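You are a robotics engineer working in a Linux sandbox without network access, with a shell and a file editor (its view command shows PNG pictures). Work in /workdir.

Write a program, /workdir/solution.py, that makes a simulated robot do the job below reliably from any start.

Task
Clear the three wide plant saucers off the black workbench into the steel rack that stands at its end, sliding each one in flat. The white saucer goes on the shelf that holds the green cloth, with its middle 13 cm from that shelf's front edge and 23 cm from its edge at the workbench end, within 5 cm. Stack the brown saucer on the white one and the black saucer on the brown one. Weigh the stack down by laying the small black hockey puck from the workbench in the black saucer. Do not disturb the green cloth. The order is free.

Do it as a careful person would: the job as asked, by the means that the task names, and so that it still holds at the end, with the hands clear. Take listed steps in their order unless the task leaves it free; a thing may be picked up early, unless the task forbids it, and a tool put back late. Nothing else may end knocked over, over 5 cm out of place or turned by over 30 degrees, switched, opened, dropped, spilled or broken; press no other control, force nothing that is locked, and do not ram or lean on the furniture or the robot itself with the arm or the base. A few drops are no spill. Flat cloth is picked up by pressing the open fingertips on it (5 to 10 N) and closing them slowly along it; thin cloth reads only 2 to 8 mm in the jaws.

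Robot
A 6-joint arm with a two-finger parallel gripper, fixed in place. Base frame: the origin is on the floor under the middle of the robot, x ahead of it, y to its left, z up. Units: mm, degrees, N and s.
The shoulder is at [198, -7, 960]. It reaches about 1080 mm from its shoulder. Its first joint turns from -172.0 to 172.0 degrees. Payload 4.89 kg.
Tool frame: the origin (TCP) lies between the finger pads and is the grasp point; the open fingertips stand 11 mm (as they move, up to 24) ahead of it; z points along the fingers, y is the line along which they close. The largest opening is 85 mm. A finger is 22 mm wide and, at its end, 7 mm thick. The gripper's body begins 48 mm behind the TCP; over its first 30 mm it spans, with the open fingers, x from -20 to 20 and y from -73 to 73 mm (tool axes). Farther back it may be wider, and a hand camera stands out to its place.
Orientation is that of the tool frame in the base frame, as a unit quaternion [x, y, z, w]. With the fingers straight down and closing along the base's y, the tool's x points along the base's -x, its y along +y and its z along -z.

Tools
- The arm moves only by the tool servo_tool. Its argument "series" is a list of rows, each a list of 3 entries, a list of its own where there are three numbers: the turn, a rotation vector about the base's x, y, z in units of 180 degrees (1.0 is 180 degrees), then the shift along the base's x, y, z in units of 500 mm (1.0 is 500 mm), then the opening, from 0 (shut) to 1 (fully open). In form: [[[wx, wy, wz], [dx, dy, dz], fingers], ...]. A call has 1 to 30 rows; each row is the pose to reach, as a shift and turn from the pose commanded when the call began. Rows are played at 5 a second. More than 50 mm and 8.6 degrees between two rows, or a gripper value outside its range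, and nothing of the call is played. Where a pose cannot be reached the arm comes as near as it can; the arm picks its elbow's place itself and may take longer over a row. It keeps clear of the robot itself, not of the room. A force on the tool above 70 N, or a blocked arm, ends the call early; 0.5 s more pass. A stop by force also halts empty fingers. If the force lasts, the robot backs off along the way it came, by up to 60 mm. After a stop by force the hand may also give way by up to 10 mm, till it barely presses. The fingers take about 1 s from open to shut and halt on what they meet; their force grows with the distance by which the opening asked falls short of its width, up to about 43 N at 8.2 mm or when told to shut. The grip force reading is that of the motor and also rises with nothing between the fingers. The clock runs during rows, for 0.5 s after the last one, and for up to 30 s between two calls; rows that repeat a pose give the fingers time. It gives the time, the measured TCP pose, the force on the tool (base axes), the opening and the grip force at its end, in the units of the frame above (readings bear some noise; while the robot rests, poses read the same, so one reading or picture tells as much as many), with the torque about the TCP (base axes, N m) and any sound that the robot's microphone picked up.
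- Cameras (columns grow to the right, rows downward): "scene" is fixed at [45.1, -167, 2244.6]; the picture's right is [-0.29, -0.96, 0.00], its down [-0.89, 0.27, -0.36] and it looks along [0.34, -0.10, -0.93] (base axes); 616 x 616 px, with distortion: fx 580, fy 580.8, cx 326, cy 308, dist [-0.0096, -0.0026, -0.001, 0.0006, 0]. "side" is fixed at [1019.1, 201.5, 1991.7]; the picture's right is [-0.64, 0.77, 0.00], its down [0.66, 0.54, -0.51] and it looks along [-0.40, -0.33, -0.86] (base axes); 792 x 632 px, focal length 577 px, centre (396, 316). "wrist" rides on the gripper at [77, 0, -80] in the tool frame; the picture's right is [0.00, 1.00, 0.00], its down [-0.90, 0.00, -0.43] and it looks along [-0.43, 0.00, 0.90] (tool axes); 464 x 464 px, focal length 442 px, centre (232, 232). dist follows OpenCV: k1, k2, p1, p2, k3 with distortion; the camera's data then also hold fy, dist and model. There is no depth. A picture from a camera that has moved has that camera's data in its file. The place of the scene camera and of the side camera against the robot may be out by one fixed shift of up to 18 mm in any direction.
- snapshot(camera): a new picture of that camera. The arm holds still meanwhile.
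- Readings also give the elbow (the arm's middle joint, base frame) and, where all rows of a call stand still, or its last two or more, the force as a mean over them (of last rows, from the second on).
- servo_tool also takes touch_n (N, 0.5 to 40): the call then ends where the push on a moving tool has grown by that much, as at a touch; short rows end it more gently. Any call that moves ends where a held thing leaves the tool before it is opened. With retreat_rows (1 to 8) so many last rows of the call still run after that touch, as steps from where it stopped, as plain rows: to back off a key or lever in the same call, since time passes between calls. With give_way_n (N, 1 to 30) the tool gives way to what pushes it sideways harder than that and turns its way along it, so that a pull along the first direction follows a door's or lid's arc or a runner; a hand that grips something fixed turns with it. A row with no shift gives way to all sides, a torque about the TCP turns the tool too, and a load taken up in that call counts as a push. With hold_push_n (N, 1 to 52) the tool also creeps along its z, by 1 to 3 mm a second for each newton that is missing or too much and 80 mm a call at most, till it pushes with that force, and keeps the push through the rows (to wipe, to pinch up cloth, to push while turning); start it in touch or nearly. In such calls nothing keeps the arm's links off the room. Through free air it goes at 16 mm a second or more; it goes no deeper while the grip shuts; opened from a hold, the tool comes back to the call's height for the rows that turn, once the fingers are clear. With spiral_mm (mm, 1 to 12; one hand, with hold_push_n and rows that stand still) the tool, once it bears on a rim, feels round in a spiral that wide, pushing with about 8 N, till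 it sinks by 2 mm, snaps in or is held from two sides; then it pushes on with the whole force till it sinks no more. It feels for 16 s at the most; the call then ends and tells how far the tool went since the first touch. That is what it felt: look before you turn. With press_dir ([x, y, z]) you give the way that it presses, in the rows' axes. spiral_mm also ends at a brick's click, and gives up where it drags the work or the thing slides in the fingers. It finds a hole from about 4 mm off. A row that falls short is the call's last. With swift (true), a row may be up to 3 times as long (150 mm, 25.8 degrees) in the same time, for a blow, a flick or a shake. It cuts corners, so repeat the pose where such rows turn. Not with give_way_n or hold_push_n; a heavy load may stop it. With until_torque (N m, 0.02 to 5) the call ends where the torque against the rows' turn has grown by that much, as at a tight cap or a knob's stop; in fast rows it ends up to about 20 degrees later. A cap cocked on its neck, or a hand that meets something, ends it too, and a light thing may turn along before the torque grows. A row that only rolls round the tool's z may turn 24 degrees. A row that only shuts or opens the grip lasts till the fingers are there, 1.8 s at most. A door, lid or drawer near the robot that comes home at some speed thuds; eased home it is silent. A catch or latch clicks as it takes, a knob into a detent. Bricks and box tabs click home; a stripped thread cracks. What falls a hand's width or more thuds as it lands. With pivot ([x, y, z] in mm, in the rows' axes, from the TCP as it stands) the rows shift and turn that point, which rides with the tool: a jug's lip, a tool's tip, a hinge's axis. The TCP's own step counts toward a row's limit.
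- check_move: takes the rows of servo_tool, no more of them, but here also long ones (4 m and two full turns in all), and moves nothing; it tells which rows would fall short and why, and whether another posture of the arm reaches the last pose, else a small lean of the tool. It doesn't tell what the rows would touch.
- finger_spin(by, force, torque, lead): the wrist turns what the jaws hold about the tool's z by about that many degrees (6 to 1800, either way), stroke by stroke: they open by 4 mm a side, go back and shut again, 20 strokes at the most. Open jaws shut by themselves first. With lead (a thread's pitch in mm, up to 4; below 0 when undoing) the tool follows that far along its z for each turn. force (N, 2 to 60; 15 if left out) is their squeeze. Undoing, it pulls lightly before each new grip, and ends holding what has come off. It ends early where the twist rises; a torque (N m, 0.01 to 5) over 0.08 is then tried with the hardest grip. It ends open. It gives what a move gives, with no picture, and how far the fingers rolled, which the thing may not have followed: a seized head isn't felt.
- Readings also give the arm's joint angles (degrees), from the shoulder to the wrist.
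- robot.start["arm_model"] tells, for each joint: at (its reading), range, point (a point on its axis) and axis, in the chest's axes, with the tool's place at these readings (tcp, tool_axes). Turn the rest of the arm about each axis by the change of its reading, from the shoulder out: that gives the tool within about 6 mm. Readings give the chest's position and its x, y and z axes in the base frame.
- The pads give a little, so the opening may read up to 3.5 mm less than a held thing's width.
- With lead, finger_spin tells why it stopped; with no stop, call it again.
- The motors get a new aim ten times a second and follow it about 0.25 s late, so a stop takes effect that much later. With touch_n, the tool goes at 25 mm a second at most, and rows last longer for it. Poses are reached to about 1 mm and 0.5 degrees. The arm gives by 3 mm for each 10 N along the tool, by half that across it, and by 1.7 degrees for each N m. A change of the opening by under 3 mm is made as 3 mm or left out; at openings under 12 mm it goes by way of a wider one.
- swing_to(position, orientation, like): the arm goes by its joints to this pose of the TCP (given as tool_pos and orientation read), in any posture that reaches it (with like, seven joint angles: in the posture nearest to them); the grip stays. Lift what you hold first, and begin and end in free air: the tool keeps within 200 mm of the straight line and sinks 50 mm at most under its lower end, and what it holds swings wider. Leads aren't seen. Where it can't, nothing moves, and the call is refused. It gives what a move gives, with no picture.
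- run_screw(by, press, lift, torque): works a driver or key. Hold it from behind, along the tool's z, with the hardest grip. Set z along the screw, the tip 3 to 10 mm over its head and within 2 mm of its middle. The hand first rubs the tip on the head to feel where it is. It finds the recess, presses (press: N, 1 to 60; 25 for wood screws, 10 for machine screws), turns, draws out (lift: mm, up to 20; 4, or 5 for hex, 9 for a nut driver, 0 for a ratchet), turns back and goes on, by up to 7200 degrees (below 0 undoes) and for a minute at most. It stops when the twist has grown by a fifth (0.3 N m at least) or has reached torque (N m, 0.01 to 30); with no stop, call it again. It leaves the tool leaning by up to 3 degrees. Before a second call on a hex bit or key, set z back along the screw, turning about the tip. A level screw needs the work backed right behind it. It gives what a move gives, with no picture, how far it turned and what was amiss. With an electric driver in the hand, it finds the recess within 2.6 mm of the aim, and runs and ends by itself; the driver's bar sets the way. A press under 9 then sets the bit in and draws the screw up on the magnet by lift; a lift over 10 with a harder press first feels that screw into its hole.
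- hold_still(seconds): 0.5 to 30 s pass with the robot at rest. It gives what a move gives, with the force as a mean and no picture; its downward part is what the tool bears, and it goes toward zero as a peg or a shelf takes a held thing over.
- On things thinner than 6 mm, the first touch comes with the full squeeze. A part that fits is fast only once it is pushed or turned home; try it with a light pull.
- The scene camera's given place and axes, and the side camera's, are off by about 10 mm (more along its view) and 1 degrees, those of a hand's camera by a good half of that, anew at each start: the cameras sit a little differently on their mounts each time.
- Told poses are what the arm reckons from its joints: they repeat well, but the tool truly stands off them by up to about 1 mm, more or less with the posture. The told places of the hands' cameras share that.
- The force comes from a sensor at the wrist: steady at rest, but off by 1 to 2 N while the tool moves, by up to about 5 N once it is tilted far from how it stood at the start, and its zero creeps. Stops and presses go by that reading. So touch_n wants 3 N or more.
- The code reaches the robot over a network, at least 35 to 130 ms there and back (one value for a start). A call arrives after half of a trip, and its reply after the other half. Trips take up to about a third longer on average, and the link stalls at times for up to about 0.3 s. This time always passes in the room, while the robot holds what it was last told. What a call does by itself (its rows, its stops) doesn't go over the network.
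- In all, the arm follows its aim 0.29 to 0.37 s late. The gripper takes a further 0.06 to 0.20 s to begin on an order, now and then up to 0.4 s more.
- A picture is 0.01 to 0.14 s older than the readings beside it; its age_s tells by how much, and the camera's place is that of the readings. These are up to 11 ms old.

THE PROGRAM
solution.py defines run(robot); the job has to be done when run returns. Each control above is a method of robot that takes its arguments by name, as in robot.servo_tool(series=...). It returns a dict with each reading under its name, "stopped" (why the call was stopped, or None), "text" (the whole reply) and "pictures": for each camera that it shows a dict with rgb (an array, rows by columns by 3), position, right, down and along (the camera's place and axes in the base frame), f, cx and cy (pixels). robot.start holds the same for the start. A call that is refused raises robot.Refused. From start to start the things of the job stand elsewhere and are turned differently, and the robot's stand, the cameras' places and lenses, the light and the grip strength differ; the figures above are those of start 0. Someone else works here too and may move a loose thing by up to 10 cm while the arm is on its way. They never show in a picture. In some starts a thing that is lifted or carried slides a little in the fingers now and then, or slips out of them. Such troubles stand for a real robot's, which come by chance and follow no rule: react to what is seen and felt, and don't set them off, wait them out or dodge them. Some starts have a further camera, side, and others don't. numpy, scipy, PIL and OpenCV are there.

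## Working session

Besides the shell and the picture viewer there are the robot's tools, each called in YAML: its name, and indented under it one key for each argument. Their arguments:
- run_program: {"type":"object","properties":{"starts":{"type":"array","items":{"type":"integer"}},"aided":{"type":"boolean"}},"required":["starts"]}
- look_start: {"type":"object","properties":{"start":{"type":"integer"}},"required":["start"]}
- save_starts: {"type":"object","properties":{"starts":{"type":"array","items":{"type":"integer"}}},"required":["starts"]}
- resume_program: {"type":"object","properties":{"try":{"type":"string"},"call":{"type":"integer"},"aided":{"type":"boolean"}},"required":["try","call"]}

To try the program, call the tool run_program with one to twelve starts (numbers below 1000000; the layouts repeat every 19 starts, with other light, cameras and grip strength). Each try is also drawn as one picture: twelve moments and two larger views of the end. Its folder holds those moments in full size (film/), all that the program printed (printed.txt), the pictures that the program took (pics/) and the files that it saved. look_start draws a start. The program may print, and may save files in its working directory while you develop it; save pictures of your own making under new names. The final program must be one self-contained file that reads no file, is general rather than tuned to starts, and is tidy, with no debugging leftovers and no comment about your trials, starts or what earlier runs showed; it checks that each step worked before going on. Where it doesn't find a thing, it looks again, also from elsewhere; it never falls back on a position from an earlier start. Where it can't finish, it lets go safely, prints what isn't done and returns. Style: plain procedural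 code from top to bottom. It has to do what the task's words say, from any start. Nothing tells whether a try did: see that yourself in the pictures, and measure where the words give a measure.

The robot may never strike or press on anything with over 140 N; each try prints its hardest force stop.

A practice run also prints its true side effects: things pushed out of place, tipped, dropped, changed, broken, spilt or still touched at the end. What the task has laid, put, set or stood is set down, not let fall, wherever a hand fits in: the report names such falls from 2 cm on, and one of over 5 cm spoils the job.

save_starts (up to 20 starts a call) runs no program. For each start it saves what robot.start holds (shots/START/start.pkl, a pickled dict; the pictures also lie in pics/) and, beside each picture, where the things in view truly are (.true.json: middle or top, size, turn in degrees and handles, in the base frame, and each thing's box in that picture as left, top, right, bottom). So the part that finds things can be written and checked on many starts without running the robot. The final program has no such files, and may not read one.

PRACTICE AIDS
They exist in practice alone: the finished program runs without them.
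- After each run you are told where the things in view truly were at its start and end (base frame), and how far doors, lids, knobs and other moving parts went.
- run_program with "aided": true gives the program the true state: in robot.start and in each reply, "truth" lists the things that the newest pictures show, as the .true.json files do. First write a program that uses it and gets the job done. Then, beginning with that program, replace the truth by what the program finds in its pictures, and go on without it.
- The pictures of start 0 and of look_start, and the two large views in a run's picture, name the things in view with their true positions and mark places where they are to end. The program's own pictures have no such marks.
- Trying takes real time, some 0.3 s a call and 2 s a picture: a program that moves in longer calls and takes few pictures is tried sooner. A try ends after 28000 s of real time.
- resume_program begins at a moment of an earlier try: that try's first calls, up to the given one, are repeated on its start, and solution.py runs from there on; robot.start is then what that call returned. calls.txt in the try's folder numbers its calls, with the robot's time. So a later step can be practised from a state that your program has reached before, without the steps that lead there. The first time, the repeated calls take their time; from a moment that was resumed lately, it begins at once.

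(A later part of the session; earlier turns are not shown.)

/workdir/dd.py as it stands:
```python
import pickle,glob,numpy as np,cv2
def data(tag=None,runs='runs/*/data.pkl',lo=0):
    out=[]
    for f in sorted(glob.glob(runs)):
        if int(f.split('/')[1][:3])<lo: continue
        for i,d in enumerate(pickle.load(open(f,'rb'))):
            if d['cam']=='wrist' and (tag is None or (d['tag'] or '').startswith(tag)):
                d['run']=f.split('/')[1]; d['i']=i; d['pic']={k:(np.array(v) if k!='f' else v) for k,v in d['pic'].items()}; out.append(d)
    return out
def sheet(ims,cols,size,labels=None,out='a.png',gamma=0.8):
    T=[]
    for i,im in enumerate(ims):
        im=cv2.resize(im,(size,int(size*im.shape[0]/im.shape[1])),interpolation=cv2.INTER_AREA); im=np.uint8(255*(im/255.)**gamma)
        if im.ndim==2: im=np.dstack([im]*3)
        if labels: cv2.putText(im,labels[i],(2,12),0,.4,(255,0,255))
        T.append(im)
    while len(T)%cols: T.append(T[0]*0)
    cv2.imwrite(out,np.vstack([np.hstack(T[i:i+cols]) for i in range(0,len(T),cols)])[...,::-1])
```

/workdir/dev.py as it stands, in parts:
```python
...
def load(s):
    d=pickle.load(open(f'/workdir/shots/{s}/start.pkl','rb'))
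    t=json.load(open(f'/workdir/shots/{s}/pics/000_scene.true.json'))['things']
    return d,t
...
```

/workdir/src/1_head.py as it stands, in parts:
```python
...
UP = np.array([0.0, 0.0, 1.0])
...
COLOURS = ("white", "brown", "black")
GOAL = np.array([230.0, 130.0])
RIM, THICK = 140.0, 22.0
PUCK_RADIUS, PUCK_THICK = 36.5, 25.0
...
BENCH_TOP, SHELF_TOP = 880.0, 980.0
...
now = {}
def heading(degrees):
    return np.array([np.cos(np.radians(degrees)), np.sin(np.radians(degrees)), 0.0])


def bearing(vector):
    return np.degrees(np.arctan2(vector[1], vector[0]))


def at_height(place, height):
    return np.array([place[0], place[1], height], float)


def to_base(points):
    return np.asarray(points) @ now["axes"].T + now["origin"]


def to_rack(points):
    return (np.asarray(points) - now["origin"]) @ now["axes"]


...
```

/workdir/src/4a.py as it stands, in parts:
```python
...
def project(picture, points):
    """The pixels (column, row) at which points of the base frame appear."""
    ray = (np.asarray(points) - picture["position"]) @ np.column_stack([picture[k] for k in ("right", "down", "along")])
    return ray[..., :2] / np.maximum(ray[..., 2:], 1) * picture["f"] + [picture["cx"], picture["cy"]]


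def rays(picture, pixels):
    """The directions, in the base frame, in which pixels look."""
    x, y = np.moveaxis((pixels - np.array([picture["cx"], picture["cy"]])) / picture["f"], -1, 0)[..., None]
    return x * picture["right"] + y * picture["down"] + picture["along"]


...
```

View /workdir/a.png

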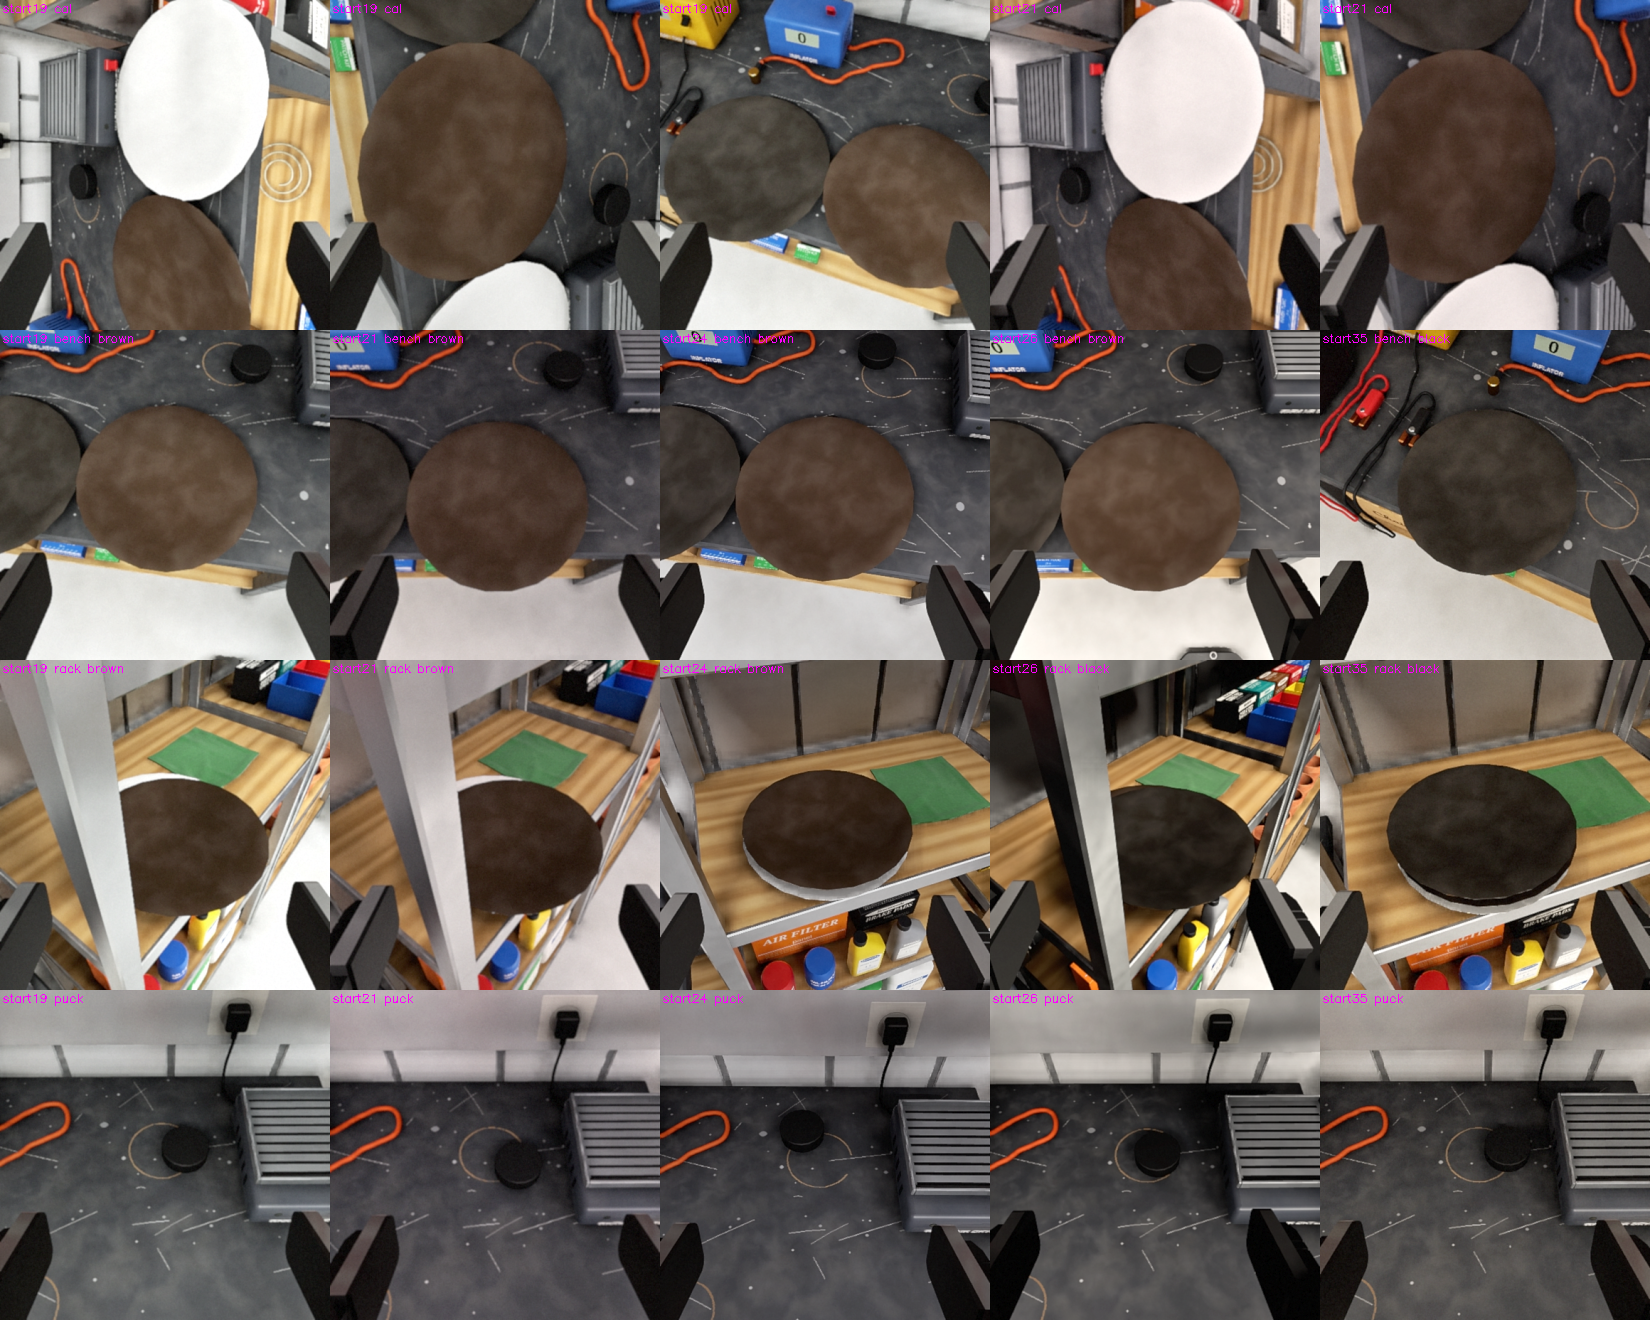

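```bash
cd /workdir && cat > t17.py <<'E'
exec(open('t5.py').read().split("if __name__")[0]); exec(open('src/4a.py').read())
from dd import *
import collections
np.set_printoptions(precision=2)
S=collections.defaultdict(list)
for d in data():
    if d['tag'] in('puckheld','puckclose'): continue
    now.update(axes=d['axes'],origin=d['origin']); p=d['pic']; L=np.log(cv2.GaussianBlur(p['rgb'],(0,0),1.5).astype(np.float32)+8)
    T=dict(d['truth']); T['wood']=np.array([150,330,980.]) if 'rack' in d['tag'] else None; T['cloth']=np.array([475,200,983.]) if 'rack' in d['tag'] else None; T['bench']=np.array([-480,130,880.]) if 'rack' not in d['tag'] else None
    for n,c in T.items():
        if c is None: continue
        if n in COLOURS and any(o in COLOURS and o!=n and v[2]>c[2]+5 and np.linalg.norm(v-c)<200 for o,v in d['truth'].items()): continue
        if (c[2]>970)!=('rack' in d['tag']): continue
        r={'puck':20,'wood':30,'cloth':40,'bench':15}.get(n,90)
        px=project(p,to_base(c+r*np.array([heading(a) for a in range(0,360,15)])))
        if px.min()<0 or px[:,0].max()>463 or px[:,1].max()>340: continue
        v=np.median(L[px[:,1].astype(int),px[:,0].astype(int)],0)
        S[n+(' rack' if c[2]>970 else '')].append([np.exp(v.mean())-8,v[0]-v[2],v[1]-(v[0]+v[2])/2])
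for n,v in sorted(S.items()): v=np.array(v); print(n,len(v),*[np.percentile(v[:,i],[0,5,50,95,100]) for i in range(3)])
E
python3 t17.py
```

```text
bench 60 [23.78 27.74 41.73 52.89 61.14] [-0.18 -0.05  0.38  0.49  0.64] [-0.11 -0.1  -0.04  0.01  0.05]
black 35 [24.11 27.8  40.13 49.98 54.95] [0.04 0.06 0.25 0.34 0.37] [-0.03 -0.02  0.    0.04  0.05]
black rack 37 [16.29 17.55 22.78 35.41 36.89] [0.09 0.11 0.29 0.43 0.47] [-0.04 -0.03  0.    0.04  0.04]
brown 44 [26.31 29.06 42.32 56.67 65.89] [0.35 0.42 0.57 0.67 0.71] [-0.08 -0.08 -0.04  0.01  0.02]
brown rack 24 [21.98 22.26 25.06 43.32 43.49] [0.43 0.45 0.65 0.83 0.86] [-0.06 -0.04 -0.02  0.04  0.05]
cloth rack 124 [ 64.28  70.83  88.59 115.2  119.82] [-0.14 -0.13 -0.02  0.13  0.13] [0.37 0.4  0.45 0.53 0.55]
puck 97 [ 5.    6.33  9.77 18.1  21.31] [-0.19 -0.16  0.03  0.22  0.26] [-0.09 -0.07 -0.02  0.03  0.06]
puck rack 10 [ 7.66  8.1   9.81 18.76 20.48] [-0.15 -0.12  0.05  0.12  0.12] [-0.08 -0.08 -0.04  0.01  0.02]
white 50 [199.49 204.42 225.95 251.73 254.67] [-0.01 -0.01  0.02  0.09  0.1 ] [-0.02 -0.01  0.    0.02  0.02]
white rack 27 [180.8  187.11 217.66 240.07 249.43] [-0.01 -0.01  0.04  0.09  0.09] [-0.03 -0.02  0.    0.01  0.02]
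wood rack 124 [ 18.47  39.56  97.55 164.26 185.25] [-0.08 -0.07  0.59  1.01  1.21] [-0.1  -0.06  0.06  0.16  0.21]
```

```bash
cd /workdir && sed -i 's/v\[0\]-v\[2\],v\[1\]-(v\[0\]+v\[2\])\/2\])/v[0]-v[1],v[1]-v[2]])/; s/+8)/+3)/; s/))-8,/))-3,/; s/-480,130,880/-480,180,880/' t17.py && python3 t17.py
```

```text
bench 79 [29.99 33.92 49.64 67.03 72.07] [-0.09 -0.08  0.01  0.05  0.06] [-0.13 -0.12 -0.06  0.04  0.06]
black 35 [24.07 27.75 40.13 49.96 54.93] [0.02 0.03 0.14 0.18 0.19] [0.02 0.03 0.14 0.23 0.25]
black rack 37 [16.19 17.51 22.74 35.4  36.88] [0.03 0.07 0.18 0.24 0.25] [0.04 0.06 0.19 0.29 0.34]
brown 44 [26.11 28.89 42.21 56.57 65.77] [0.22 0.26 0.35 0.42 0.43] [0.17 0.18 0.28 0.37 0.4 ]
brown rack 24 [21.74 21.95 24.84 43.2  43.38] [0.26 0.29 0.4  0.45 0.46] [0.2  0.22 0.39 0.54 0.6 ]
cloth rack 124 [ 64.13  70.7   88.47 115.11 119.71] [-0.58 -0.57 -0.49 -0.41 -0.38] [0.36 0.38 0.48 0.6  0.63]
puck 97 [ 5.    6.32  9.74 18.08 21.3 ] [-0.11 -0.08  0.05  0.15  0.18] [-0.22 -0.14  0.    0.16  0.22]
puck rack 10 [ 7.66  8.09  9.8  18.76 20.47] [-0.07 -0.04  0.07  0.16  0.17] [-0.13 -0.12  0.    0.08  0.09]
white 50 [199.49 204.42 225.95 251.73 254.67] [-0.01 -0.    0.    0.04  0.05] [-0.01 -0.    0.01  0.05  0.07]
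white rack 27 [180.8  187.1  217.66 240.07 249.43] [-0.   -0.    0.01  0.05  0.06] [-0.01 -0.01  0.02  0.05  0.06]
wood rack 124 [ 18.46  38.83  97.35 164.26 185.25] [-0.04 -0.04  0.27  0.39  0.47] [-0.04 -0.03  0.42  0.69  0.92]
```

```bash
cd /workdir && cat > src/4b.py <<'E'


# ---------------------------------------------------------------- seeing with the wrist camera

def remounted(picture, mount):
    """The picture with its camera shifted (mm) and turned (degrees) along and about the camera's own axes."""
    axes = np.column_stack([picture["right"], picture["down"], picture["along"]])
    right, down, along = (axes @ Rotation.from_rotvec(mount[3:], degrees=True).as_matrix()).T
    return {**picture, "position": picture["position"] + axes @ mount[:3], "right": right, "down": down, "along": along}


def shades(picture):
    """The picture as logarithms of brightness, redness and yellowness."""
    sharp, soft = (np.log(cv2.GaussianBlur(np.float32(picture["rgb"]), (0, 0), blur) + 6) for blur in (0.8, 1.6))
    return np.dstack([sharp.mean(2), soft[..., 0] - soft[..., 1], soft[..., 1] - soft[..., 2]])


def sample(image, picture, points):
    """The image's values at points of the rack's frame; NaN outside the picture."""
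    pixels = np.float32(project(picture, to_base(points))).reshape(len(points), -1, 2)
    values = cv2.remap(image, pixels, None, cv2.INTER_LINEAR, borderValue=(np.nan,) * 4)
    return values.reshape(points.shape[:-1] + image.shape[2:])


def unlike(one, other):
    return np.linalg.norm((one - other) * np.float32([1, 2.5, 2.5]), axis=-1)


def on_level(picture, pixels, heights):
    """Where, in the base frame, pixels meet the given heights."""
    ways = rays(picture, pixels)
    return picture["position"] + ways * ((heights - picture["position"][2]) / ways[:, 2])[:, None]


def trace_edge(picture, points, outward, reach, change):
    """Move points along `outward` to where the picture changes most; gives those that lie on a clear edge.

    `change` rates the step from the shades inside an edge to those outside it.
    """
    offsets = np.arange(-reach - 2, reach + 2.1, 0.5)
    profiles = sample(shades(picture), picture, points[:, None] + offsets[:, None] * outward[:, None])
    steps = np.nan_to_num(change(profiles[:, :-8], profiles[:, 8:]))
    best = steps.argmax(1)
    clear = (steps.max(1) > 0.1) & (best > 0) & (best < steps.shape[1] - 1) & np.isfinite(profiles).all((1, 2))
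    return (points + offsets[4 + best, None] * outward)[clear]


def shelf_edges(count):
    """Points on the front, end and back edge of the shelf's board, and the outward direction at each."""
    sides = (((50, 5), (620, 5), -90), ((5, 50), (5, 370), 180), ((50, 415), (620, 415), 90))
    points = [np.linspace(at_height(start, SHELF_TOP), at_height(end, SHELF_TOP), count) for start, end, _ in sides]
    return np.vstack(points), np.repeat([heading(side[2]) for side in sides], count, 0)


def fit_shelf(picture):
    """Set the rack's frame by the board of the shelf with the green cloth; gives points on its edges, or None."""
    _, redness, yellowness = cv2.split(shades(picture))
    board = np.clip(yellowness * 5 - 0.75, 0, 1)
    green = np.float32((redness < -0.2) & (yellowness > 0.15))
    points, outward = shelf_edges(20)
    inside = np.array(list(itertools.product(range(60, 621, 40), range(30, 391, 40), [SHELF_TOP])))
    pose = np.zeros(3)
    for size, span in ((16, 9), (6, 4), (2, 4)):
        poses = pose + np.array(list(itertools.product(range(-span, span + 1), repeat=3))) * [size, size, size / 16]
        turns = Rotation.from_euler("z", poses[:, 2:], degrees=True).as_matrix()

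        def mean(image, spots):
            moved = spots @ turns.transpose(0, 2, 1) + poses[:, None] * [1, 1, 0]
            return np.nan_to_num(sample(image, picture, moved), nan=0.5).mean(1)

        band = outward * (size / 2 + 3)
        scores = mean(board, points - band) - mean(board, points + band) + mean(board, inside)
        pose = poses[scores.argmax()]
    origin, axes = now["origin"], now["axes"]
    now["origin"], now["axes"] = to_base(pose * [1, 1, 0]), axes @ turns[scores.argmax()]
    found = trace_edge(picture, *shelf_edges(50), 6, lambda inner, outer: (inner - outer)[..., 2])
    trace("shelf", pose, scores.max() * 100, len(found), int(np.nansum(sample(green, picture, inside))))
    if scores.max() > 1.1 and np.nansum(sample(green, picture, inside)) > 5 and np.sum(found[:, 0] < 12) > 15:
        return found
    now["origin"], now["axes"] = origin, axes
    return None


def outline(picture, top, radius, wall, count):
    """The outline of a disc as the camera sees it, from the middle of its top, and the outward directions."""
    outward = np.array([heading(angle) for angle in np.arange(count) * 360 / count])
    near = outward @ (to_rack(picture["position"]) - top) > radius
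    return outward * radius - wall * near[:, None] * UP, outward


def discs(picture, around, reach, radius, wall):
    """The evenly coloured discs whose tops lie level with `around` and within `reach` of it, the clearest first.

    Gives for each the middle of its top, its shade and points on its outline.
    """
    image = shades(picture)
    grid = np.arange(-reach, reach + 1, 4.0)
    tops = around + np.array(list(itertools.product(grid, grid, [0])))
    rim, outward = outline(picture, around, radius, wall, 48)
    body = sample(image, picture, tops[:, None] + outward[::4] * radius * 0.55)
    shade = np.median(np.nan_to_num(body), 1)[:, None]
    inner, outer = (unlike(sample(image, picture, tops[:, None] + rim + outward * d), shade) for d in (-4, 4))
    scores = np.nan_to_num(np.clip((outer - inner) / (0.25 + inner), -0.3, 1)).mean(1)
    while scores.max() > 0.25:
        best = scores.argmax()
        top = tops[best]
        for search in (8, 4):
            rim, outward = outline(picture, top, radius, wall, 120)
            found = trace_edge(picture, top + rim, outward, search,
                               lambda inner, outer: unlike(outer, shade[best]) - unlike(inner, shade[best]))
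            fit = least_squares(lambda middle: np.linalg.norm(found[:, :2] - middle, axis=1) - radius, top[:2], loss="cauchy")
            top = at_height(fit.x, top[2])
        now["dbg"] = scores[best], np.sum(np.abs(fit.fun) < 2.5)
        if np.sum(np.abs(fit.fun) < 2.5) > 45:
            yield top, shade[best, 0], found[np.abs(fit.fun) < 4]
        scores[np.linalg.norm(tops - tops[best], axis=1) < radius] = 0
E
cat > t18.py <<'E'
import sys,time
exec(open('t5.py').read().split("if __name__")[0]); exec(open('src/4a.py').read()); exec(open('src/4b.py').read())
from dd import *
np.set_printoptions(precision=1)
rng=np.random.default_rng(0)
def trace(*a): print(*a,end=' ')
for d in data('rackend')+data('rackfront')[:6]:
    A,O=d['axes'],d['origin']
    now.update(axes=A@Rotation.from_euler('z',rng.uniform(-5,5),degrees=True).as_matrix(),origin=O+[*rng.uniform(-90,90,2),0])
    t=time.time(); f=fit_shelf(d['pic'])
    e=lambda p:((to_base(p)-O)@A-p)[:2]
    print(d['run'],f is not None,e(np.array([0,0,0.])),e(np.array([-700,0,0.])),'%.1f %.1fs'%(bearing(A.T@now['axes'][:,0]),time.time()-t))
E
python3 t18.py
```

```text
shelf [-76.   46.   -1.4] 109.85684 68 16 006_start3 False [ 82.6 -41.4] [ 82.8 -58.2] 1.4 0.2s
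shelf [100.   28.    5.1] 155.35873 122 24 008_start19 True [9.6 6.8] [9.6 3.3] 0.3 0.1s
shelf [-20.  -38.   -1.1] 156.15573 98 19 008_start20 True [ 4.4 -3.6] [ 4.4 -2.9] -0.1 0.1s
shelf [-30.  -86.   -4.4] 142.47742 94 22 008_start26 True [-0.3 15.5] [-0.3 15.8] -0.0 0.1s
shelf [-10.   94.   -3.2] 139.85811 104 22 008_start27 True [14.3  4.6] [14.3  0.6] 0.3 0.1s
shelf [ 52.  -26.    3.9] 139.6306 86 23 008_start30 True [-1.1 12. ] [-1.   4.3] 0.6 0.1s
shelf [-70.  -52.    1.6] 145.99712 104 19 008_start33 True [-1.9  0.7] [-1.9  5.3] -0.4 0.1s
shelf [54.  6.  4.] 140.44098 102 22 009_start27 True [13.8  5.4] [13.8  2.5] 0.2 0.1s
shelf [50.  88.  -0.4] 140.72346 87 23 009_start30 True [-0.3 10.9] [-0.2  1.4] 0.8 0.1s
shelf [42. -6. -5.] 150.16971 116 19 009_start33 True [-0.4  2. ] [-0.4  4.3] -0.2 0.1s
shelf [-52.  -22.   -1.5] 157.15901 113 24 011_start19 True [9.3 8.6] [9.3 3.9] 0.4 0.1s
shelf [-14.  -26.   -1.9] 137.17744 91 20 011_start21 True [7.9 0.9] [ 8.  -3.3] 0.3 0.1s
shelf [   2.  -106.    -0.6] 136.59541 83 25 011_start24 True [-3.9 -1.2] [-3.9  8.2] -0.8 0.1s
shelf [-14.  -18.    1.6] 144.8936 95 22 011_start26 True [-0.9 14.1] [-0.9 11.7] 0.2 0.1s
shelf [-36.   18.   -0.2] 135.91344 82 23 011_start30 True [-1.9 10.6] [-1.8  2.1] 0.7 0.1s
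shelf [28.  52.  -3.5] 160.87741 112 20 011_start35 True [2.2 4.7] [ 2.2 -0.2] 0.4 0.1s
shelf [76.  12.   4.6] 135.40912 83 23 013_start30 True [-2.2 12.3] [-2.2  6.6] 0.5 0.2s
shelf [-10. -88.   2.] 125.96283 81 22 016_start30 True [-5.7 16.6] [-5.7 24.1] -0.6 0.1s
shelf [-4. 50.  2.] 142.81187 82 18 006_start3 True [  6.4 -12.9] [  6.4 -17.3] 0.4 0.1s
shelf [-84.  -12.   -2.6] 153.84296 112 24 008_start19 True [8.  6.4] [8.  2.3] 0.3 0.1s
shelf [ 2.  86.   1.4] 162.29259 83 23 008_start20 True [17.1 -4.5] [17.2 -9.6] 0.4 0.1s
shelf [ 2.  62.  -0.8] 127.797 79 23 008_start26 True [ 4.9 14.5] [ 4.9 13.9] 0.1 0.1s
shelf [ 60.  -66.    3.4] 140.36543 97 21 008_start27 True [17.4  4.4] [17.4 -0.1] 0.4 0.1s
shelf [70.  52.   5.1] 135.51337 78 23 008_start30 True [2.6 9.1] [ 2.8 -5.3] 1.2 0.1s
```

```bash
cd /workdir && cat >> src/4b.py <<'E'


def calibrate(sightings):
    """Fit the camera's seat on the hand and the rack's frame to edges that were seen from several sides.

    A sighting is (picture, points in the base frame, index of the saucer whose rim they lie on, or None for the shelf).
    """
    def misfits(values):
        mount, pose, middles = values[:6], values[6:9], values[9:].reshape(-1, 2)
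        turn = Rotation.from_euler("z", pose[2], degrees=True).as_matrix()
        parts = [mount / [6, 6, 6, 0.6, 0.6, 0.6]]
        for picture, points, index in sightings:
            spots = to_rack(on_level(remounted(picture, mount), project(picture, points), points[:, 2]))
            if index is None:
                x, y, _ = ((spots - pose * [1, 1, 0]) @ turn).T
                parts.append(np.where(np.abs(y - 210) > 185, np.abs(y - 210) - 205, x - 5) / 3)
            else:
                parts.append((np.linalg.norm(spots[:, :2] - middles[index], axis=1) - RIM + 0.4) / 2)
        return np.concatenate(parts)

    firsts = {index: to_rack(points).mean(0)[:2] for _, points, index in sightings if index is not None}
    values = np.concatenate([np.zeros(9), *[firsts[index] for index in sorted(firsts)]])
    for loss in ("linear", "soft_l1"):
        values = least_squares(misfits, values, loss=loss, f_scale=0.5).x
    now["mount"] = values[:6]
    now["origin"] = to_base([*values[6:8], 0])
    now["axes"] = now["axes"] @ Rotation.from_euler("z", values[8], degrees=True).as_matrix()
E
cat > t19.py <<'E'
import sys,time,itertools
exec(open('t5.py').read().split("if __name__")[0]); exec(open('src/4a.py').read()); exec(open('src/4b.py').read())
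from dd import *
np.set_printoptions(precision=1)
M={}
for run,G in itertools.groupby(data(lo=8),key=lambda d:d['run']):
    G=list(G); A,O=G[0]['axes'],G[0]['origin']; now.update(axes=A,origin=O)
    S=[];mids=[];t=time.time(); ds=[]
    for d in G:
        p=d['pic']
        if d['tag'] in('rackend','rackfront'):
            f=fit_shelf(p)
            if f is not None: S.append((p,to_base(f),None))
        if d['tag']=='cal':
            spot=to_rack(on_level(p,np.array([[232,232.]]),np.array([902.])))[0]
            for top,shade,pts in discs(p,spot,240,RIM,9):
                k=[i for i,m in enumerate(mids) if np.linalg.norm(m-top)<40]
                if not k: mids.append(top); k=[len(mids)-1]
                S.append((p,to_base(pts),k[0])); ds.append('%d:%.2f/%d'%(k[0],*now['dbg']))
    calibrate(S); M[run]=now['mount']
    e=lambda p:((to_base(p)-O)@A-p)[:2]
    print(run,now['mount'],e(np.array([0,0,0.])),e(np.array([-700,0,0.])),*ds,'%.1fs'%(time.time()-t))
pickle.dump(M,open('mounts.pkl','wb'))
E
python3 t19.py
```

```text
008_start19 [1.5 5.6 2.6 0.1 0.7 2. ] [9.5 2.8] [ 9.9 25.9] 0:0.64/68 0:0.63/53 0:0.51/50 1:0.49/47 1.0s
008_start20 [ 0.9  8.2  2.3  0.8 -0.3 -0.1] [ 5.6 -1.4] [ 5.6 -5.6] 0:0.65/57 0:0.57/54 1:0.58/56 0:0.56/54 0.9s
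008_start26 [-0.8  3.5  3.3  0.1  1.2  0.9] [6.2 7.9] [ 6.3 19.1] 0:0.88/46 1:0.54/61 1:0.83/78 1:0.71/85 2:0.70/79 0.9s
008_start27 [-5.8 14.1  1.2  0.8  0.5  0.9] [8.5 4.4] [ 8.6 12.5] 0:0.93/59 1:0.62/74 1:0.75/63 2:0.59/49 1:0.55/50 0.9s
008_start30 [ 7.2 -2.7  8.9  0.1  0.7  1. ] [12.7  9.3] [12.7 15.8] 0:0.94/86 0:0.86/76 1:0.81/75 0.7s
008_start33 [14.6 -6.7  7.3  0.4 -0.6 -0.1] [16.8  4.8] [16.8  1.9] 0:0.59/54 0:0.53/56 1:0.50/53 0.8s
009_start27 [-6.7 14.9  1.   0.9  0.6  0.9] [8.4 4.2] [ 8.4 12.1] 0:0.87/58 1:0.64/74 1:0.74/62 2:0.58/47 1:0.56/54 0.9s
009_start30 [ 5.7 -4.4  8.5 -0.1  0.8  1. ] [12.1  9.7] [12.1 16.2] 0:0.94/89 0:0.84/72 1:0.80/66 0.7s
009_start33 [ 6.5 14.6  2.5  1.2 -0.1 -0.1] [ 2.9 -4.2] [  2.9 -10.2] 0:0.59/46 0:0.57/56 1:0.52/50 0:0.52/58 0.9s
011_start19 [-2.   5.8  1.5  0.1  1.1  2. ] [9.  3.9] [ 9.5 31.8] 0:0.64/68 0:0.66/48 0:0.53/49 1:0.51/50 0.9s
011_start21 [-7.5 -5.9  4.2 -0.8  0.7  0.5] [7.  5.1] [ 7.  13.1] 0:0.88/50 1:0.63/69 1:0.78/66 2:0.63/59 1:0.62/65 0.9s
011_start24 [ 4.9 -7.2  9.9 -0.1 -0.2 -0.8] [ 65.9 -50.2] [  76.6 -172.4] 0:0.80/46 1:0.65/56 1:0.91/59 2:0.86/90 1:0.70/75 1.0s
011_start26 [ 1.7  0.9  2.3 -0.2  0.9  0.6] [3.8 6.5] [ 3.9 13.7] 0:0.64/70 0:0.81/76 1:0.73/79 0:0.70/84 0.8s
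011_start30 [ 8.6 -1.9 10.4  0.2  0.9  0.6] [15.5  8.6] [15.5 10.8] 0:0.91/86 0:0.80/74 1:0.79/57 0.7s
011_start35 [2.9 9.6 1.9 0.8 0.3 0.8] [6.2 2.5] [6.2 7.5] 0:0.65/64 0:0.87/68 1:0.63/52 0:0.61/58 0.9s
013_start30 [ 2.7 -8.5  4.6 -1.   0.7  0.5] [5.7 8.3] [ 5.7 10.7] 0:0.63/56 1:0.58/46 0:0.94/88 0:0.81/73 2:0.77/71 0.9s
016_start30 [ 1.5 -8.6  4.6 -1.1  0.9  0.5] [5.4 8.3] [ 5.4 10.4] 0:0.62/56 1:0.59/46 0:0.96/90 0:0.84/76 2:0.76/65 0.9s
```

```bash
cd /workdir && cat > t20.py <<'E'
exec(open('t5.py').read().split("if __name__")[0]); exec(open('src/4a.py').read()); exec(open('src/4b.py').read())
from dd import *
ims=[]
for d in [data('cal',lo=11)[i] for i in (0,1,2)]+[data('bench brown',lo=11)[0]]:
    now.update(axes=d['axes'],origin=d['origin']); p=d['pic']
    im=cv2.resize(np.uint8(255*(p['rgb']/255.)**.7),None,fx=1.7,fy=1.7,interpolation=cv2.INTER_CUBIC)
    dot=lambda P,c:[cv2.circle(im,tuple(np.int32(((q+.5)*1.7-.5)*16)),20,c,-1,cv2.LINE_AA,4) for q in project(p,to_base(P))]
    for n in COLOURS: c=d['truth'][n]; dot(c+outline(p,c,RIM,0,60)[0],(255,0,255))
    spot=to_rack(on_level(p,np.array([[232,232.]]),np.array([902.])))[0]
    for top,shade,pts in discs(p,spot,240,RIM,9): dot(pts,(0,255,0))
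    ims.append(im)
sheet(ims,2,788,gamma=1)
E
python3 t20.py
```

```text
(no output)
```

View /workdir/a.png

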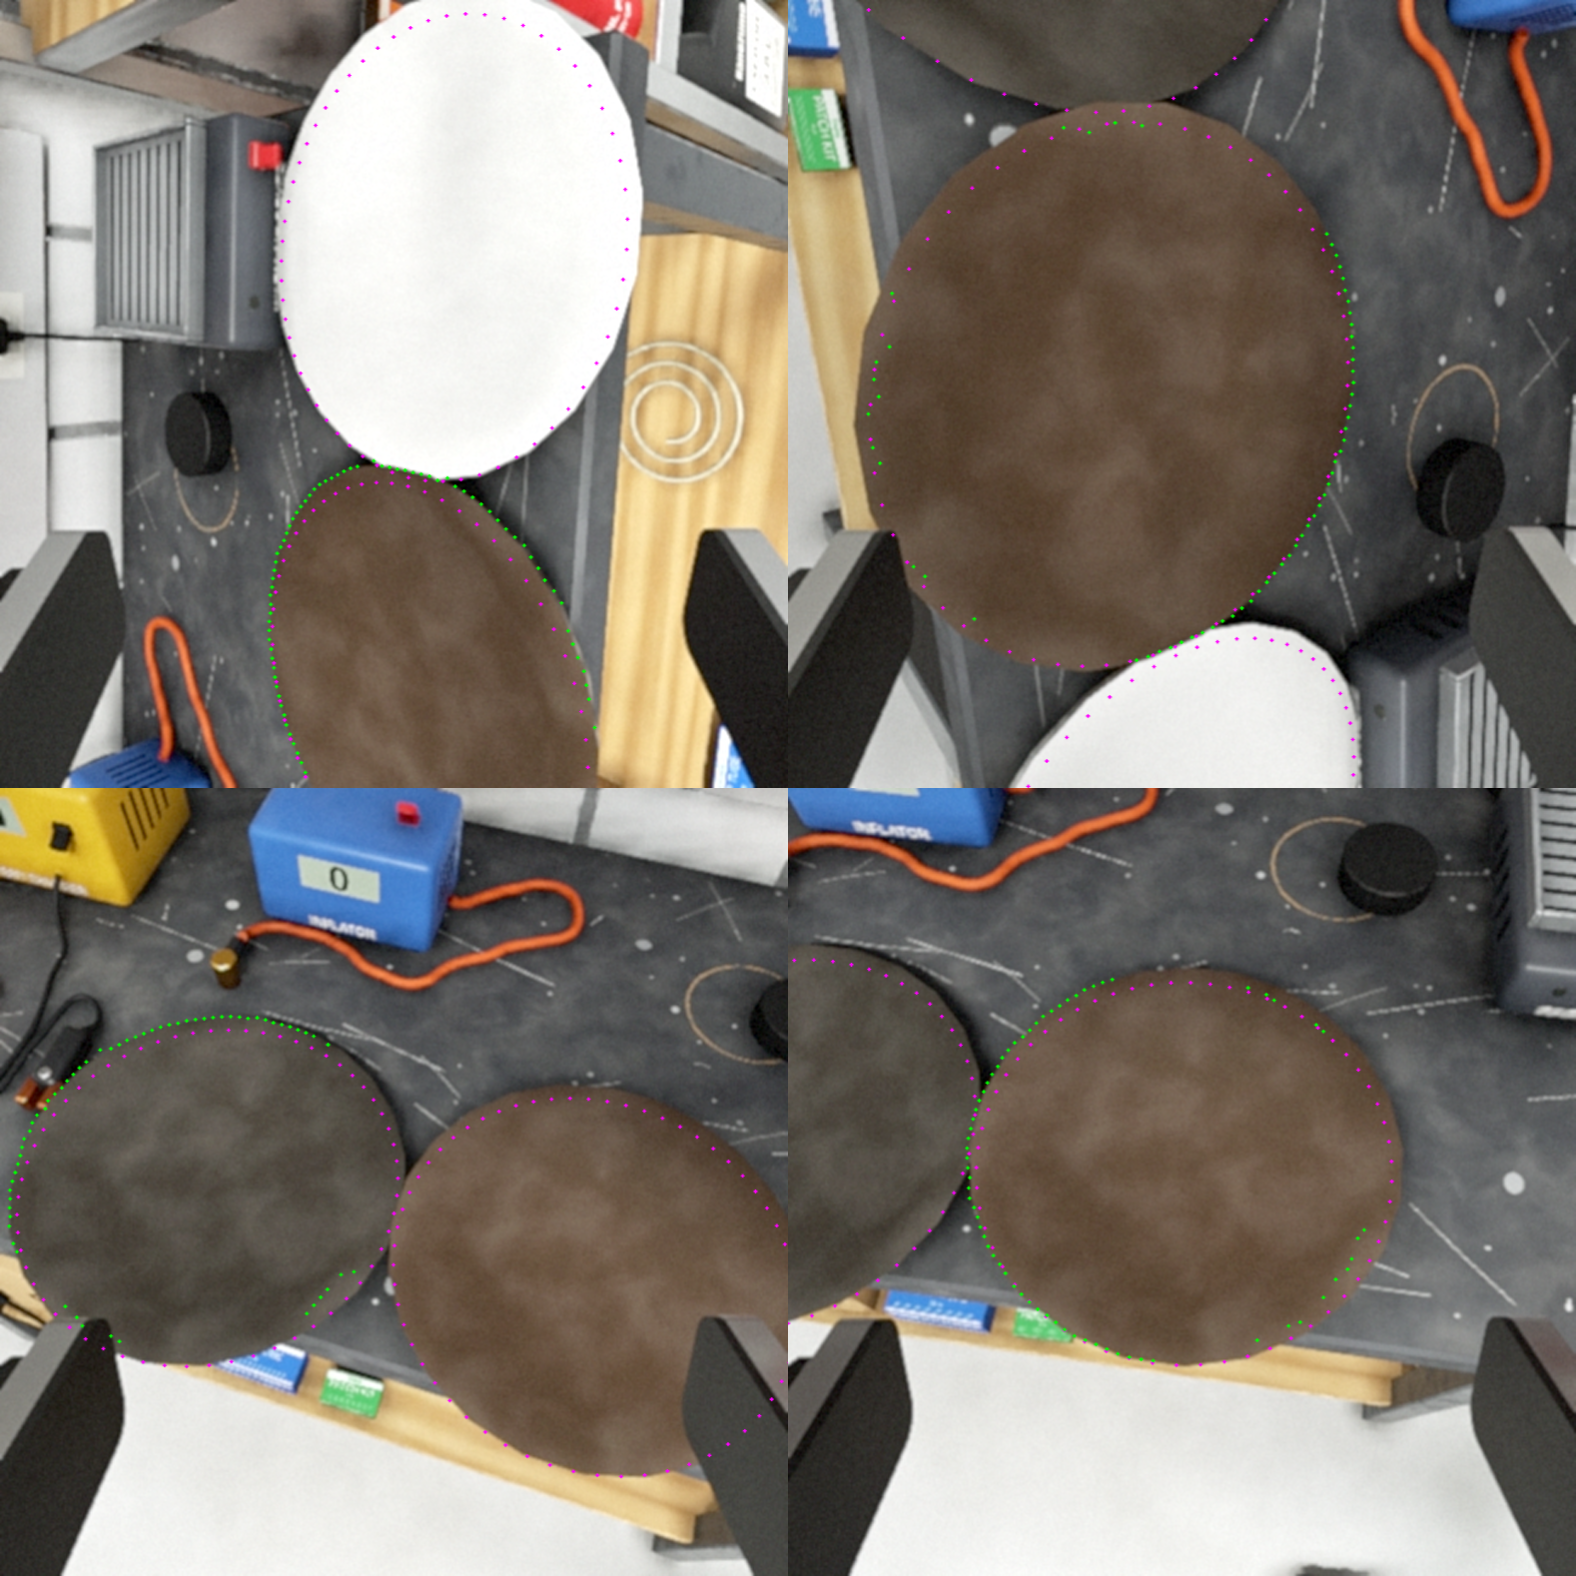

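```bash
cd /workdir && python3 - <<'E'
s=open('src/4b.py').read()
i=s.index("    inner, outer = (unlike(sample"); j=s.index("def calibrate")
s=s[:i]+'''    inner, outer = (unlike(sample(image, picture, tops[:, None] + rim + outward * d), shade) for d in (-band, band))
    scores = np.nan_to_num(np.clip((outer - inner) / (0.25 + inner), -0.3, 1)).mean(1)
    while scores.max() > 0.25:
        best = scores.argmax()
        circle = np.append(tops[best, :2], radius)
        for search in (2 * band, 4):
            top = at_height(circle, around[2])
            rim, outward = outline(picture, top, circle[2], wall, 120)
            found = trace_edge(picture, top + rim, outward, search,
                               lambda inner, outer: unlike(outer, shade[best]) - unlike(inner, shade[best]))
            fit = least_squares(lambda circle: np.linalg.norm(found[:, :2] - circle[:2], axis=1) - circle[2],
                                circle, loss="cauchy")
            circle = fit.x
        now["dbg"] = scores[best], np.sum(np.abs(fit.fun) < 2), circle[2]
        if np.sum(np.abs(fit.fun) < 2) > 50 and abs(circle[2] - radius) < band:
            yield at_height(circle, around[2]), shade[best, 0], found[np.abs(fit.fun) < 3]
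        scores[np.linalg.norm(tops - tops[best], axis=1) < radius] = 0


'''+s[j:]
s=s.replace("    image = shades(picture)\n    grid","    image, band = shades(picture), 3 + radius / 30\n    grid")
open('src/4b.py','w').write(s)
E
cat > t21.py <<'E'
import sys,time,itertools
exec(open('t5.py').read().split("if __name__")[0]); exec(open('src/4a.py').read()); exec(open('src/4b.py').read())
from dd import *
np.set_printoptions(precision=1)
M={}
for run,G in itertools.groupby(data(lo=8),key=lambda d:d['run']):
    G=list(G); now.update(axes=G[0]['axes'],origin=G[0]['origin']); S=[]; cnt=[]
    for d in G:
        p=d['pic']
        if not(d['tag']=='cal' or d['tag'].startswith('bench')): continue
        for n in COLOURS:
            c=d['truth'][n]
            if c[2]>905: continue
            for top,shade,pts in discs(p,c,20,RIM,9):
                S.append((p,project(p,to_base(pts)),pts[:,2]<900,c)); cnt.append(now['dbg'][1]); break
    def res(v):
        out=[]
        for p,px,near,c in S:
            q=remounted(p,v[:6]); q['f']=p['f']*(1+v[6]/100)
            out.append(np.linalg.norm(to_rack(on_level(q,px,902-near*v[8]))[:,:2]-c[:2],axis=1)-v[7])
        return np.concatenate(out)
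    r=least_squares(res,[0,0,0,0,0,0,0,140,9],loss='soft_l1',f_scale=.5)
    print(run,len(S),int(np.median(cnt)),r.x,'rms %.2f'%np.std(r.fun))
E
python3 t21.py
```

```text
008_start19 5 92 [ -2.   -0.8   5.1  -0.8   0.2   0.3  -0.4 144.5   2.4] rms 1.29
008_start20 9 101 [ -3.6  -0.8   8.5   0.1   0.1   0.3  -1.1 145.1  -2. ] rms 1.10
008_start26 9 102 [  1.6   0.3 -18.7  -0.2   0.8   0.4   1.3 145.7  -4.9] rms 1.64
008_start27 9 101 [ -6.2   4.1 -12.9  -0.2   0.2   0.5   1.6 145.7  -5.7] rms 1.41
008_start30 7 107 [  1.7  -4.4   4.9  -0.6   0.9   0.6  -2.6 145.   -1.1] rms 1.12
008_start33 7 95 [ -0.4   1.6  12.    0.2   0.4   0.   -1.3 144.9  -0.2] rms 1.38
009_start27 10 103 [ -7.6   5.6 -12.   -0.    0.3   0.6   1.4 145.6  -5.6] rms 1.36
009_start30 5 103 [  1.7  -0.4  -1.   -0.1   0.9   0.6  -1.4 145.2  -4.4] rms 1.23
009_start33 8 101 [  2.8   2.4   9.1   0.3   0.    0.1  -0.9 145.1  -0.6] rms 1.26
011_start19 9 104 [ -3.1   2.2   5.9  -0.5   0.3   0.3  -0.6 144.5   1.2] rms 1.27
011_start21 13 104 [ -5.9   1.5   1.1   0.1   0.3   0.4  -1.5 145.1   0.3] rms 1.37
011_start24 11 106 [  3.5   1.    2.4   1.   -0.1  -0.4  -1.2 144.6   0.2] rms 1.16
011_start26 11 102 [  1.1   2.6 -14.9  -0.1   0.9   0.4   0.6 144.7  -4.3] rms 1.56
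011_start30 3 96 [  0.4  -0.5  -6.6  -0.2   1.    0.4  -0.6 145.1  -2.7] rms 1.03
011_start35 11 108 [ -0.9  -1.    0.4  -0.3   0.5   0.4  -0.6 145.1  -2. ] rms 1.14
013_start30 9 100 [  3.   -1.8  -6.7  -0.3   0.8   0.6  -0.5 145.3  -2.6] rms 1.27
016_start30 11 103 [  1.9  -0.7  -5.3  -0.2   0.9   0.6  -0.9 145.3  -2.9] rms 1.25
```

```bash
cd /workdir && python3 - <<'E'
from dev import *
d,t=load(0); print([x for x in t if 'saucer' in x['name'] or 'puck' in x['name']][2:4])
s=open('t21.py').read()
s=s.replace("; q['f']=p['f']*(1+v[6]/100)","").replace("902-near*v[8]","902+v[6]-near*v[8]").replace("return np.concatenate(out)","return np.concatenate(out+[v[:3]/6])")
open('t21.py','w').write(s)
E
python3 t21.py
```

```text
[{'name': 'plant saucer', 'centre': [806.0, 56.0, 891.0], 'size': [280.0, 280.0, 22.0], 'yaw': 45.0, 'tilt': 0, 'foot_top_z': [880.0, 902.0], 'box': [106, 194, 219, 297]}, {'name': 'hockey puck', 'centre': [719.0, -438.0, 893.0], 'size': [73.0, 73.0, 25.0], 'yaw': -155.0, 'tilt': 0, 'foot_top_z': [880.0, 905.0], 'box': [342, 210, 373, 240]}]
008_start19 5 92 [ -0.6  -1.2   3.   -0.8   0.1   0.3   0.8 144.1   4.9] rms 1.27
008_start20 9 101 [ -2.5  -0.5   3.8   0.2   0.    0.3   0.1 145.   -0.9] rms 1.11
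008_start26 9 102 [  2.4  -1.  -13.3  -0.3   0.8   0.4   1.6 145.3  -1.7] rms 1.59
008_start27 9 101 [ -4.9   3.1  -7.4  -0.2   0.1   0.5   3.1 145.    0.1] rms 1.20
008_start30 7 107 [  1.1  -2.8  -7.1  -0.4   1.    0.6  -0.7 145.3  -0.5] rms 1.14
008_start33 7 95 [ -1.9   2.2   8.    0.2   0.6  -0.   -2.5 145.1  -4.1] rms 1.33
009_start27 10 103 [ -6.1   4.6  -7.   -0.1   0.2   0.6   3.1 144.9   0.2] rms 1.16
009_start30 5 103 [  2.1   1.4  -8.1   0.1   0.9   0.5   0.5 145.3  -3. ] rms 1.24
009_start33 8 101 [  1.6   3.1   6.    0.3   0.2   0.1  -1.6 145.3  -3.4] rms 1.23
011_start19 9 104 [ -1.9   2.2   2.9  -0.4   0.2   0.3   0.6 144.3   3.2] rms 1.25
011_start21 13 104 [ -6.2   2.4  -5.    0.2   0.3   0.3  -1.5 145.3  -1.4] rms 1.37
011_start24 11 106 [  3.7   1.3  -2.3   1.   -0.1  -0.4  -0.8 144.6  -0.6] rms 1.17
011_start26 11 102 [  2.5   1.8 -13.7  -0.1   0.7   0.4   2.7 144.2   0.7] rms 1.43
011_start30 3 96 [  2.5   1.6 -10.3   0.1   0.8   0.4   1.7 144.8   0.1] rms 1.00
011_start35 11 108 [ -0.1  -0.9  -2.5  -0.2   0.4   0.4   0.3 145.   -1. ] rms 1.13
013_start30 9 100 [  3.7  -2.1  -9.   -0.3   0.7   0.6   0.9 145.   -0.4] rms 1.26
016_start30 11 103 [  2.6  -0.7  -9.4  -0.1   0.8   0.6   0.9 145.   -0.4] rms 1.25
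```

```bash
cd /workdir && sed -i 's/^RIM, THICK = 140.0, 22.0/RIM, THICK = 140.0, 22.0\nRIM_SEEN = 145.0/' src/1_head.py && sed -i 's/ - RIM + 0.4) \/ 2)/ - RIM_SEEN) \/ 2)/; s/mount \/ \[6, 6, 6, 0.6/mount \/ [4, 4, 9, 0.6/' src/4b.py && sed -i 's/240,RIM,9)/240,RIM_SEEN,0)/; s/%d:%.2f\/%d.%(k\[0\]/%d:%.2f\/%d\/%.0f'"'"'%(k[0]/' t19.py && python3 t19.py | cut -c1-210
```

```text
008_start19 [-1.3  8.1  2.8  0.3  0.2  0.9] [6.6 3.6] [ 6.6 11.6] 0:0.89/88/148 1:0.67/67/144 1:0.98/109/145 2:0.91/94/146 1:0.72/88/146 1.0s
008_start20 [-0.9  1.4  3.5  0.5 -0.2  0.5] [5.7 6.1] [ 5.8 12.4] 0:0.98/98/146 1:0.71/67/145 1:0.98/113/147 2:0.92/103/145 1:0.72/88/145 1.0s
008_start26 [  1.7   5.2 -11.6   0.5   0.8   1. ] [3.1 7.2] [ 3.1 16.4] 0:0.98/94/146 1:0.55/53/145 1:0.69/110/138 2:0.73/83/141 1:0.72/94/142 1.0s
008_start27 [-4.2  5.9 -4.1  0.2  0.1  1. ] [8.  7.2] [ 8.1 14.7] 0:0.89/95/144 1:0.64/69/141 1:0.93/108/144 2:0.83/97/144 1:0.70/87/145 1.0s
008_start30 [ 3.5  1.4 -9.4  0.2  0.7  0.5] [3.3 4.8] [3.3 5.1] 0:0.84/104/139 1:0.85/98/142 0:0.83/103/142 0.8s
008_start33 [0.3 6.1 5.5 0.8 0.4 0.7] [5.3 3.9] [ 5.4 13. ] 0:0.92/92/149 1:0.66/65/147 1:0.96/111/146 2:0.82/75/145 1:0.68/86/145 1.0s
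009_start27 [-4.9  6.7 -4.   0.3  0.2  1. ] [8.  7.2] [ 8.  14.9] 0:0.89/94/144 1:0.63/68/141 1:0.93/110/144 2:0.85/97/144 1:0.68/84/145 1.0s
009_start30 [ 2.9  0.6 -9.1  0.1  0.7  0.6] [2.9 5.5] [2.9 6.4] 0:0.93/107/139 1:0.86/93/143 0:0.83/103/142 0.8s
009_start33 [2.4 6.8 5.6 0.9 0.2 0.7] [5.1 4.1] [ 5.2 10.8] 0:0.92/90/149 1:0.64/63/147 1:0.97/107/146 2:0.83/78/145 1:0.67/83/146 1.1s
011_start19 [-2.4  8.1  3.   0.3  0.4  0.9] [6.2 4.5] [ 6.3 13.8] 0:0.89/88/148 1:0.67/67/144 1:0.98/111/145 2:0.91/90/146 1:0.73/89/146 1.1s
011_start21 [-6.8  2.1 -5.8  0.2  0.5  0.8] [4.6 4.6] [ 4.7 12.4] 0:0.90/95/145 1:0.64/66/142 1:0.91/99/143 2:0.81/83/143 1:0.70/88/143 1.1s
011_start24 [ 3.6  2.3 -4.5  1.2 -0.  -0.1] [10.4  3.1] [10.4  3.9] 0:1.00/109/145 1:0.69/63/147 1:0.97/111/143 2:0.86/98/142 1:0.69/84/142 1.0s
011_start26 [  2.6   3.7 -12.    0.3   0.7   0.8] [0.8 6.1] [ 0.9 13.5] 0:0.96/94/146 1:0.62/66/144 1:0.68/111/138 2:0.73/86/142 1:0.71/93/142 1.0s
011_start30 [ 1.7 -0.2 -8.9  0.   0.9  0.8] [2.5 5.7] [ 2.5 10.5] 0:0.89/103/139 1:0.92/95/143 0:0.79/99/142 0.8s
011_start35 [ 0.3  3.3 -2.2  0.3  0.5  0.9] [4.4 5.9] [ 4.4 15. ] 0:0.92/91/147 1:0.67/70/144 1:0.97/114/143 2:0.79/89/144 1:0.72/89/144 1.0s
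013_start30 [ 1.5 -0.6 -8.4  0.   0.9  1. ] [2.4 7. ] [ 2.4 15. ] 0:0.83/85/147 1:0.67/65/146 1:0.89/106/139 2:0.84/88/143 1:0.82/102/142 1.0s
016_start30 [ 1.  -0.7 -8.5  0.   1.   1. ] [2.2 7. ] [ 2.3 14.5] 0:0.83/85/147 1:0.67/62/146 1:0.87/105/139 2:0.92/97/143 1:0.79/101/142 1.0s
```

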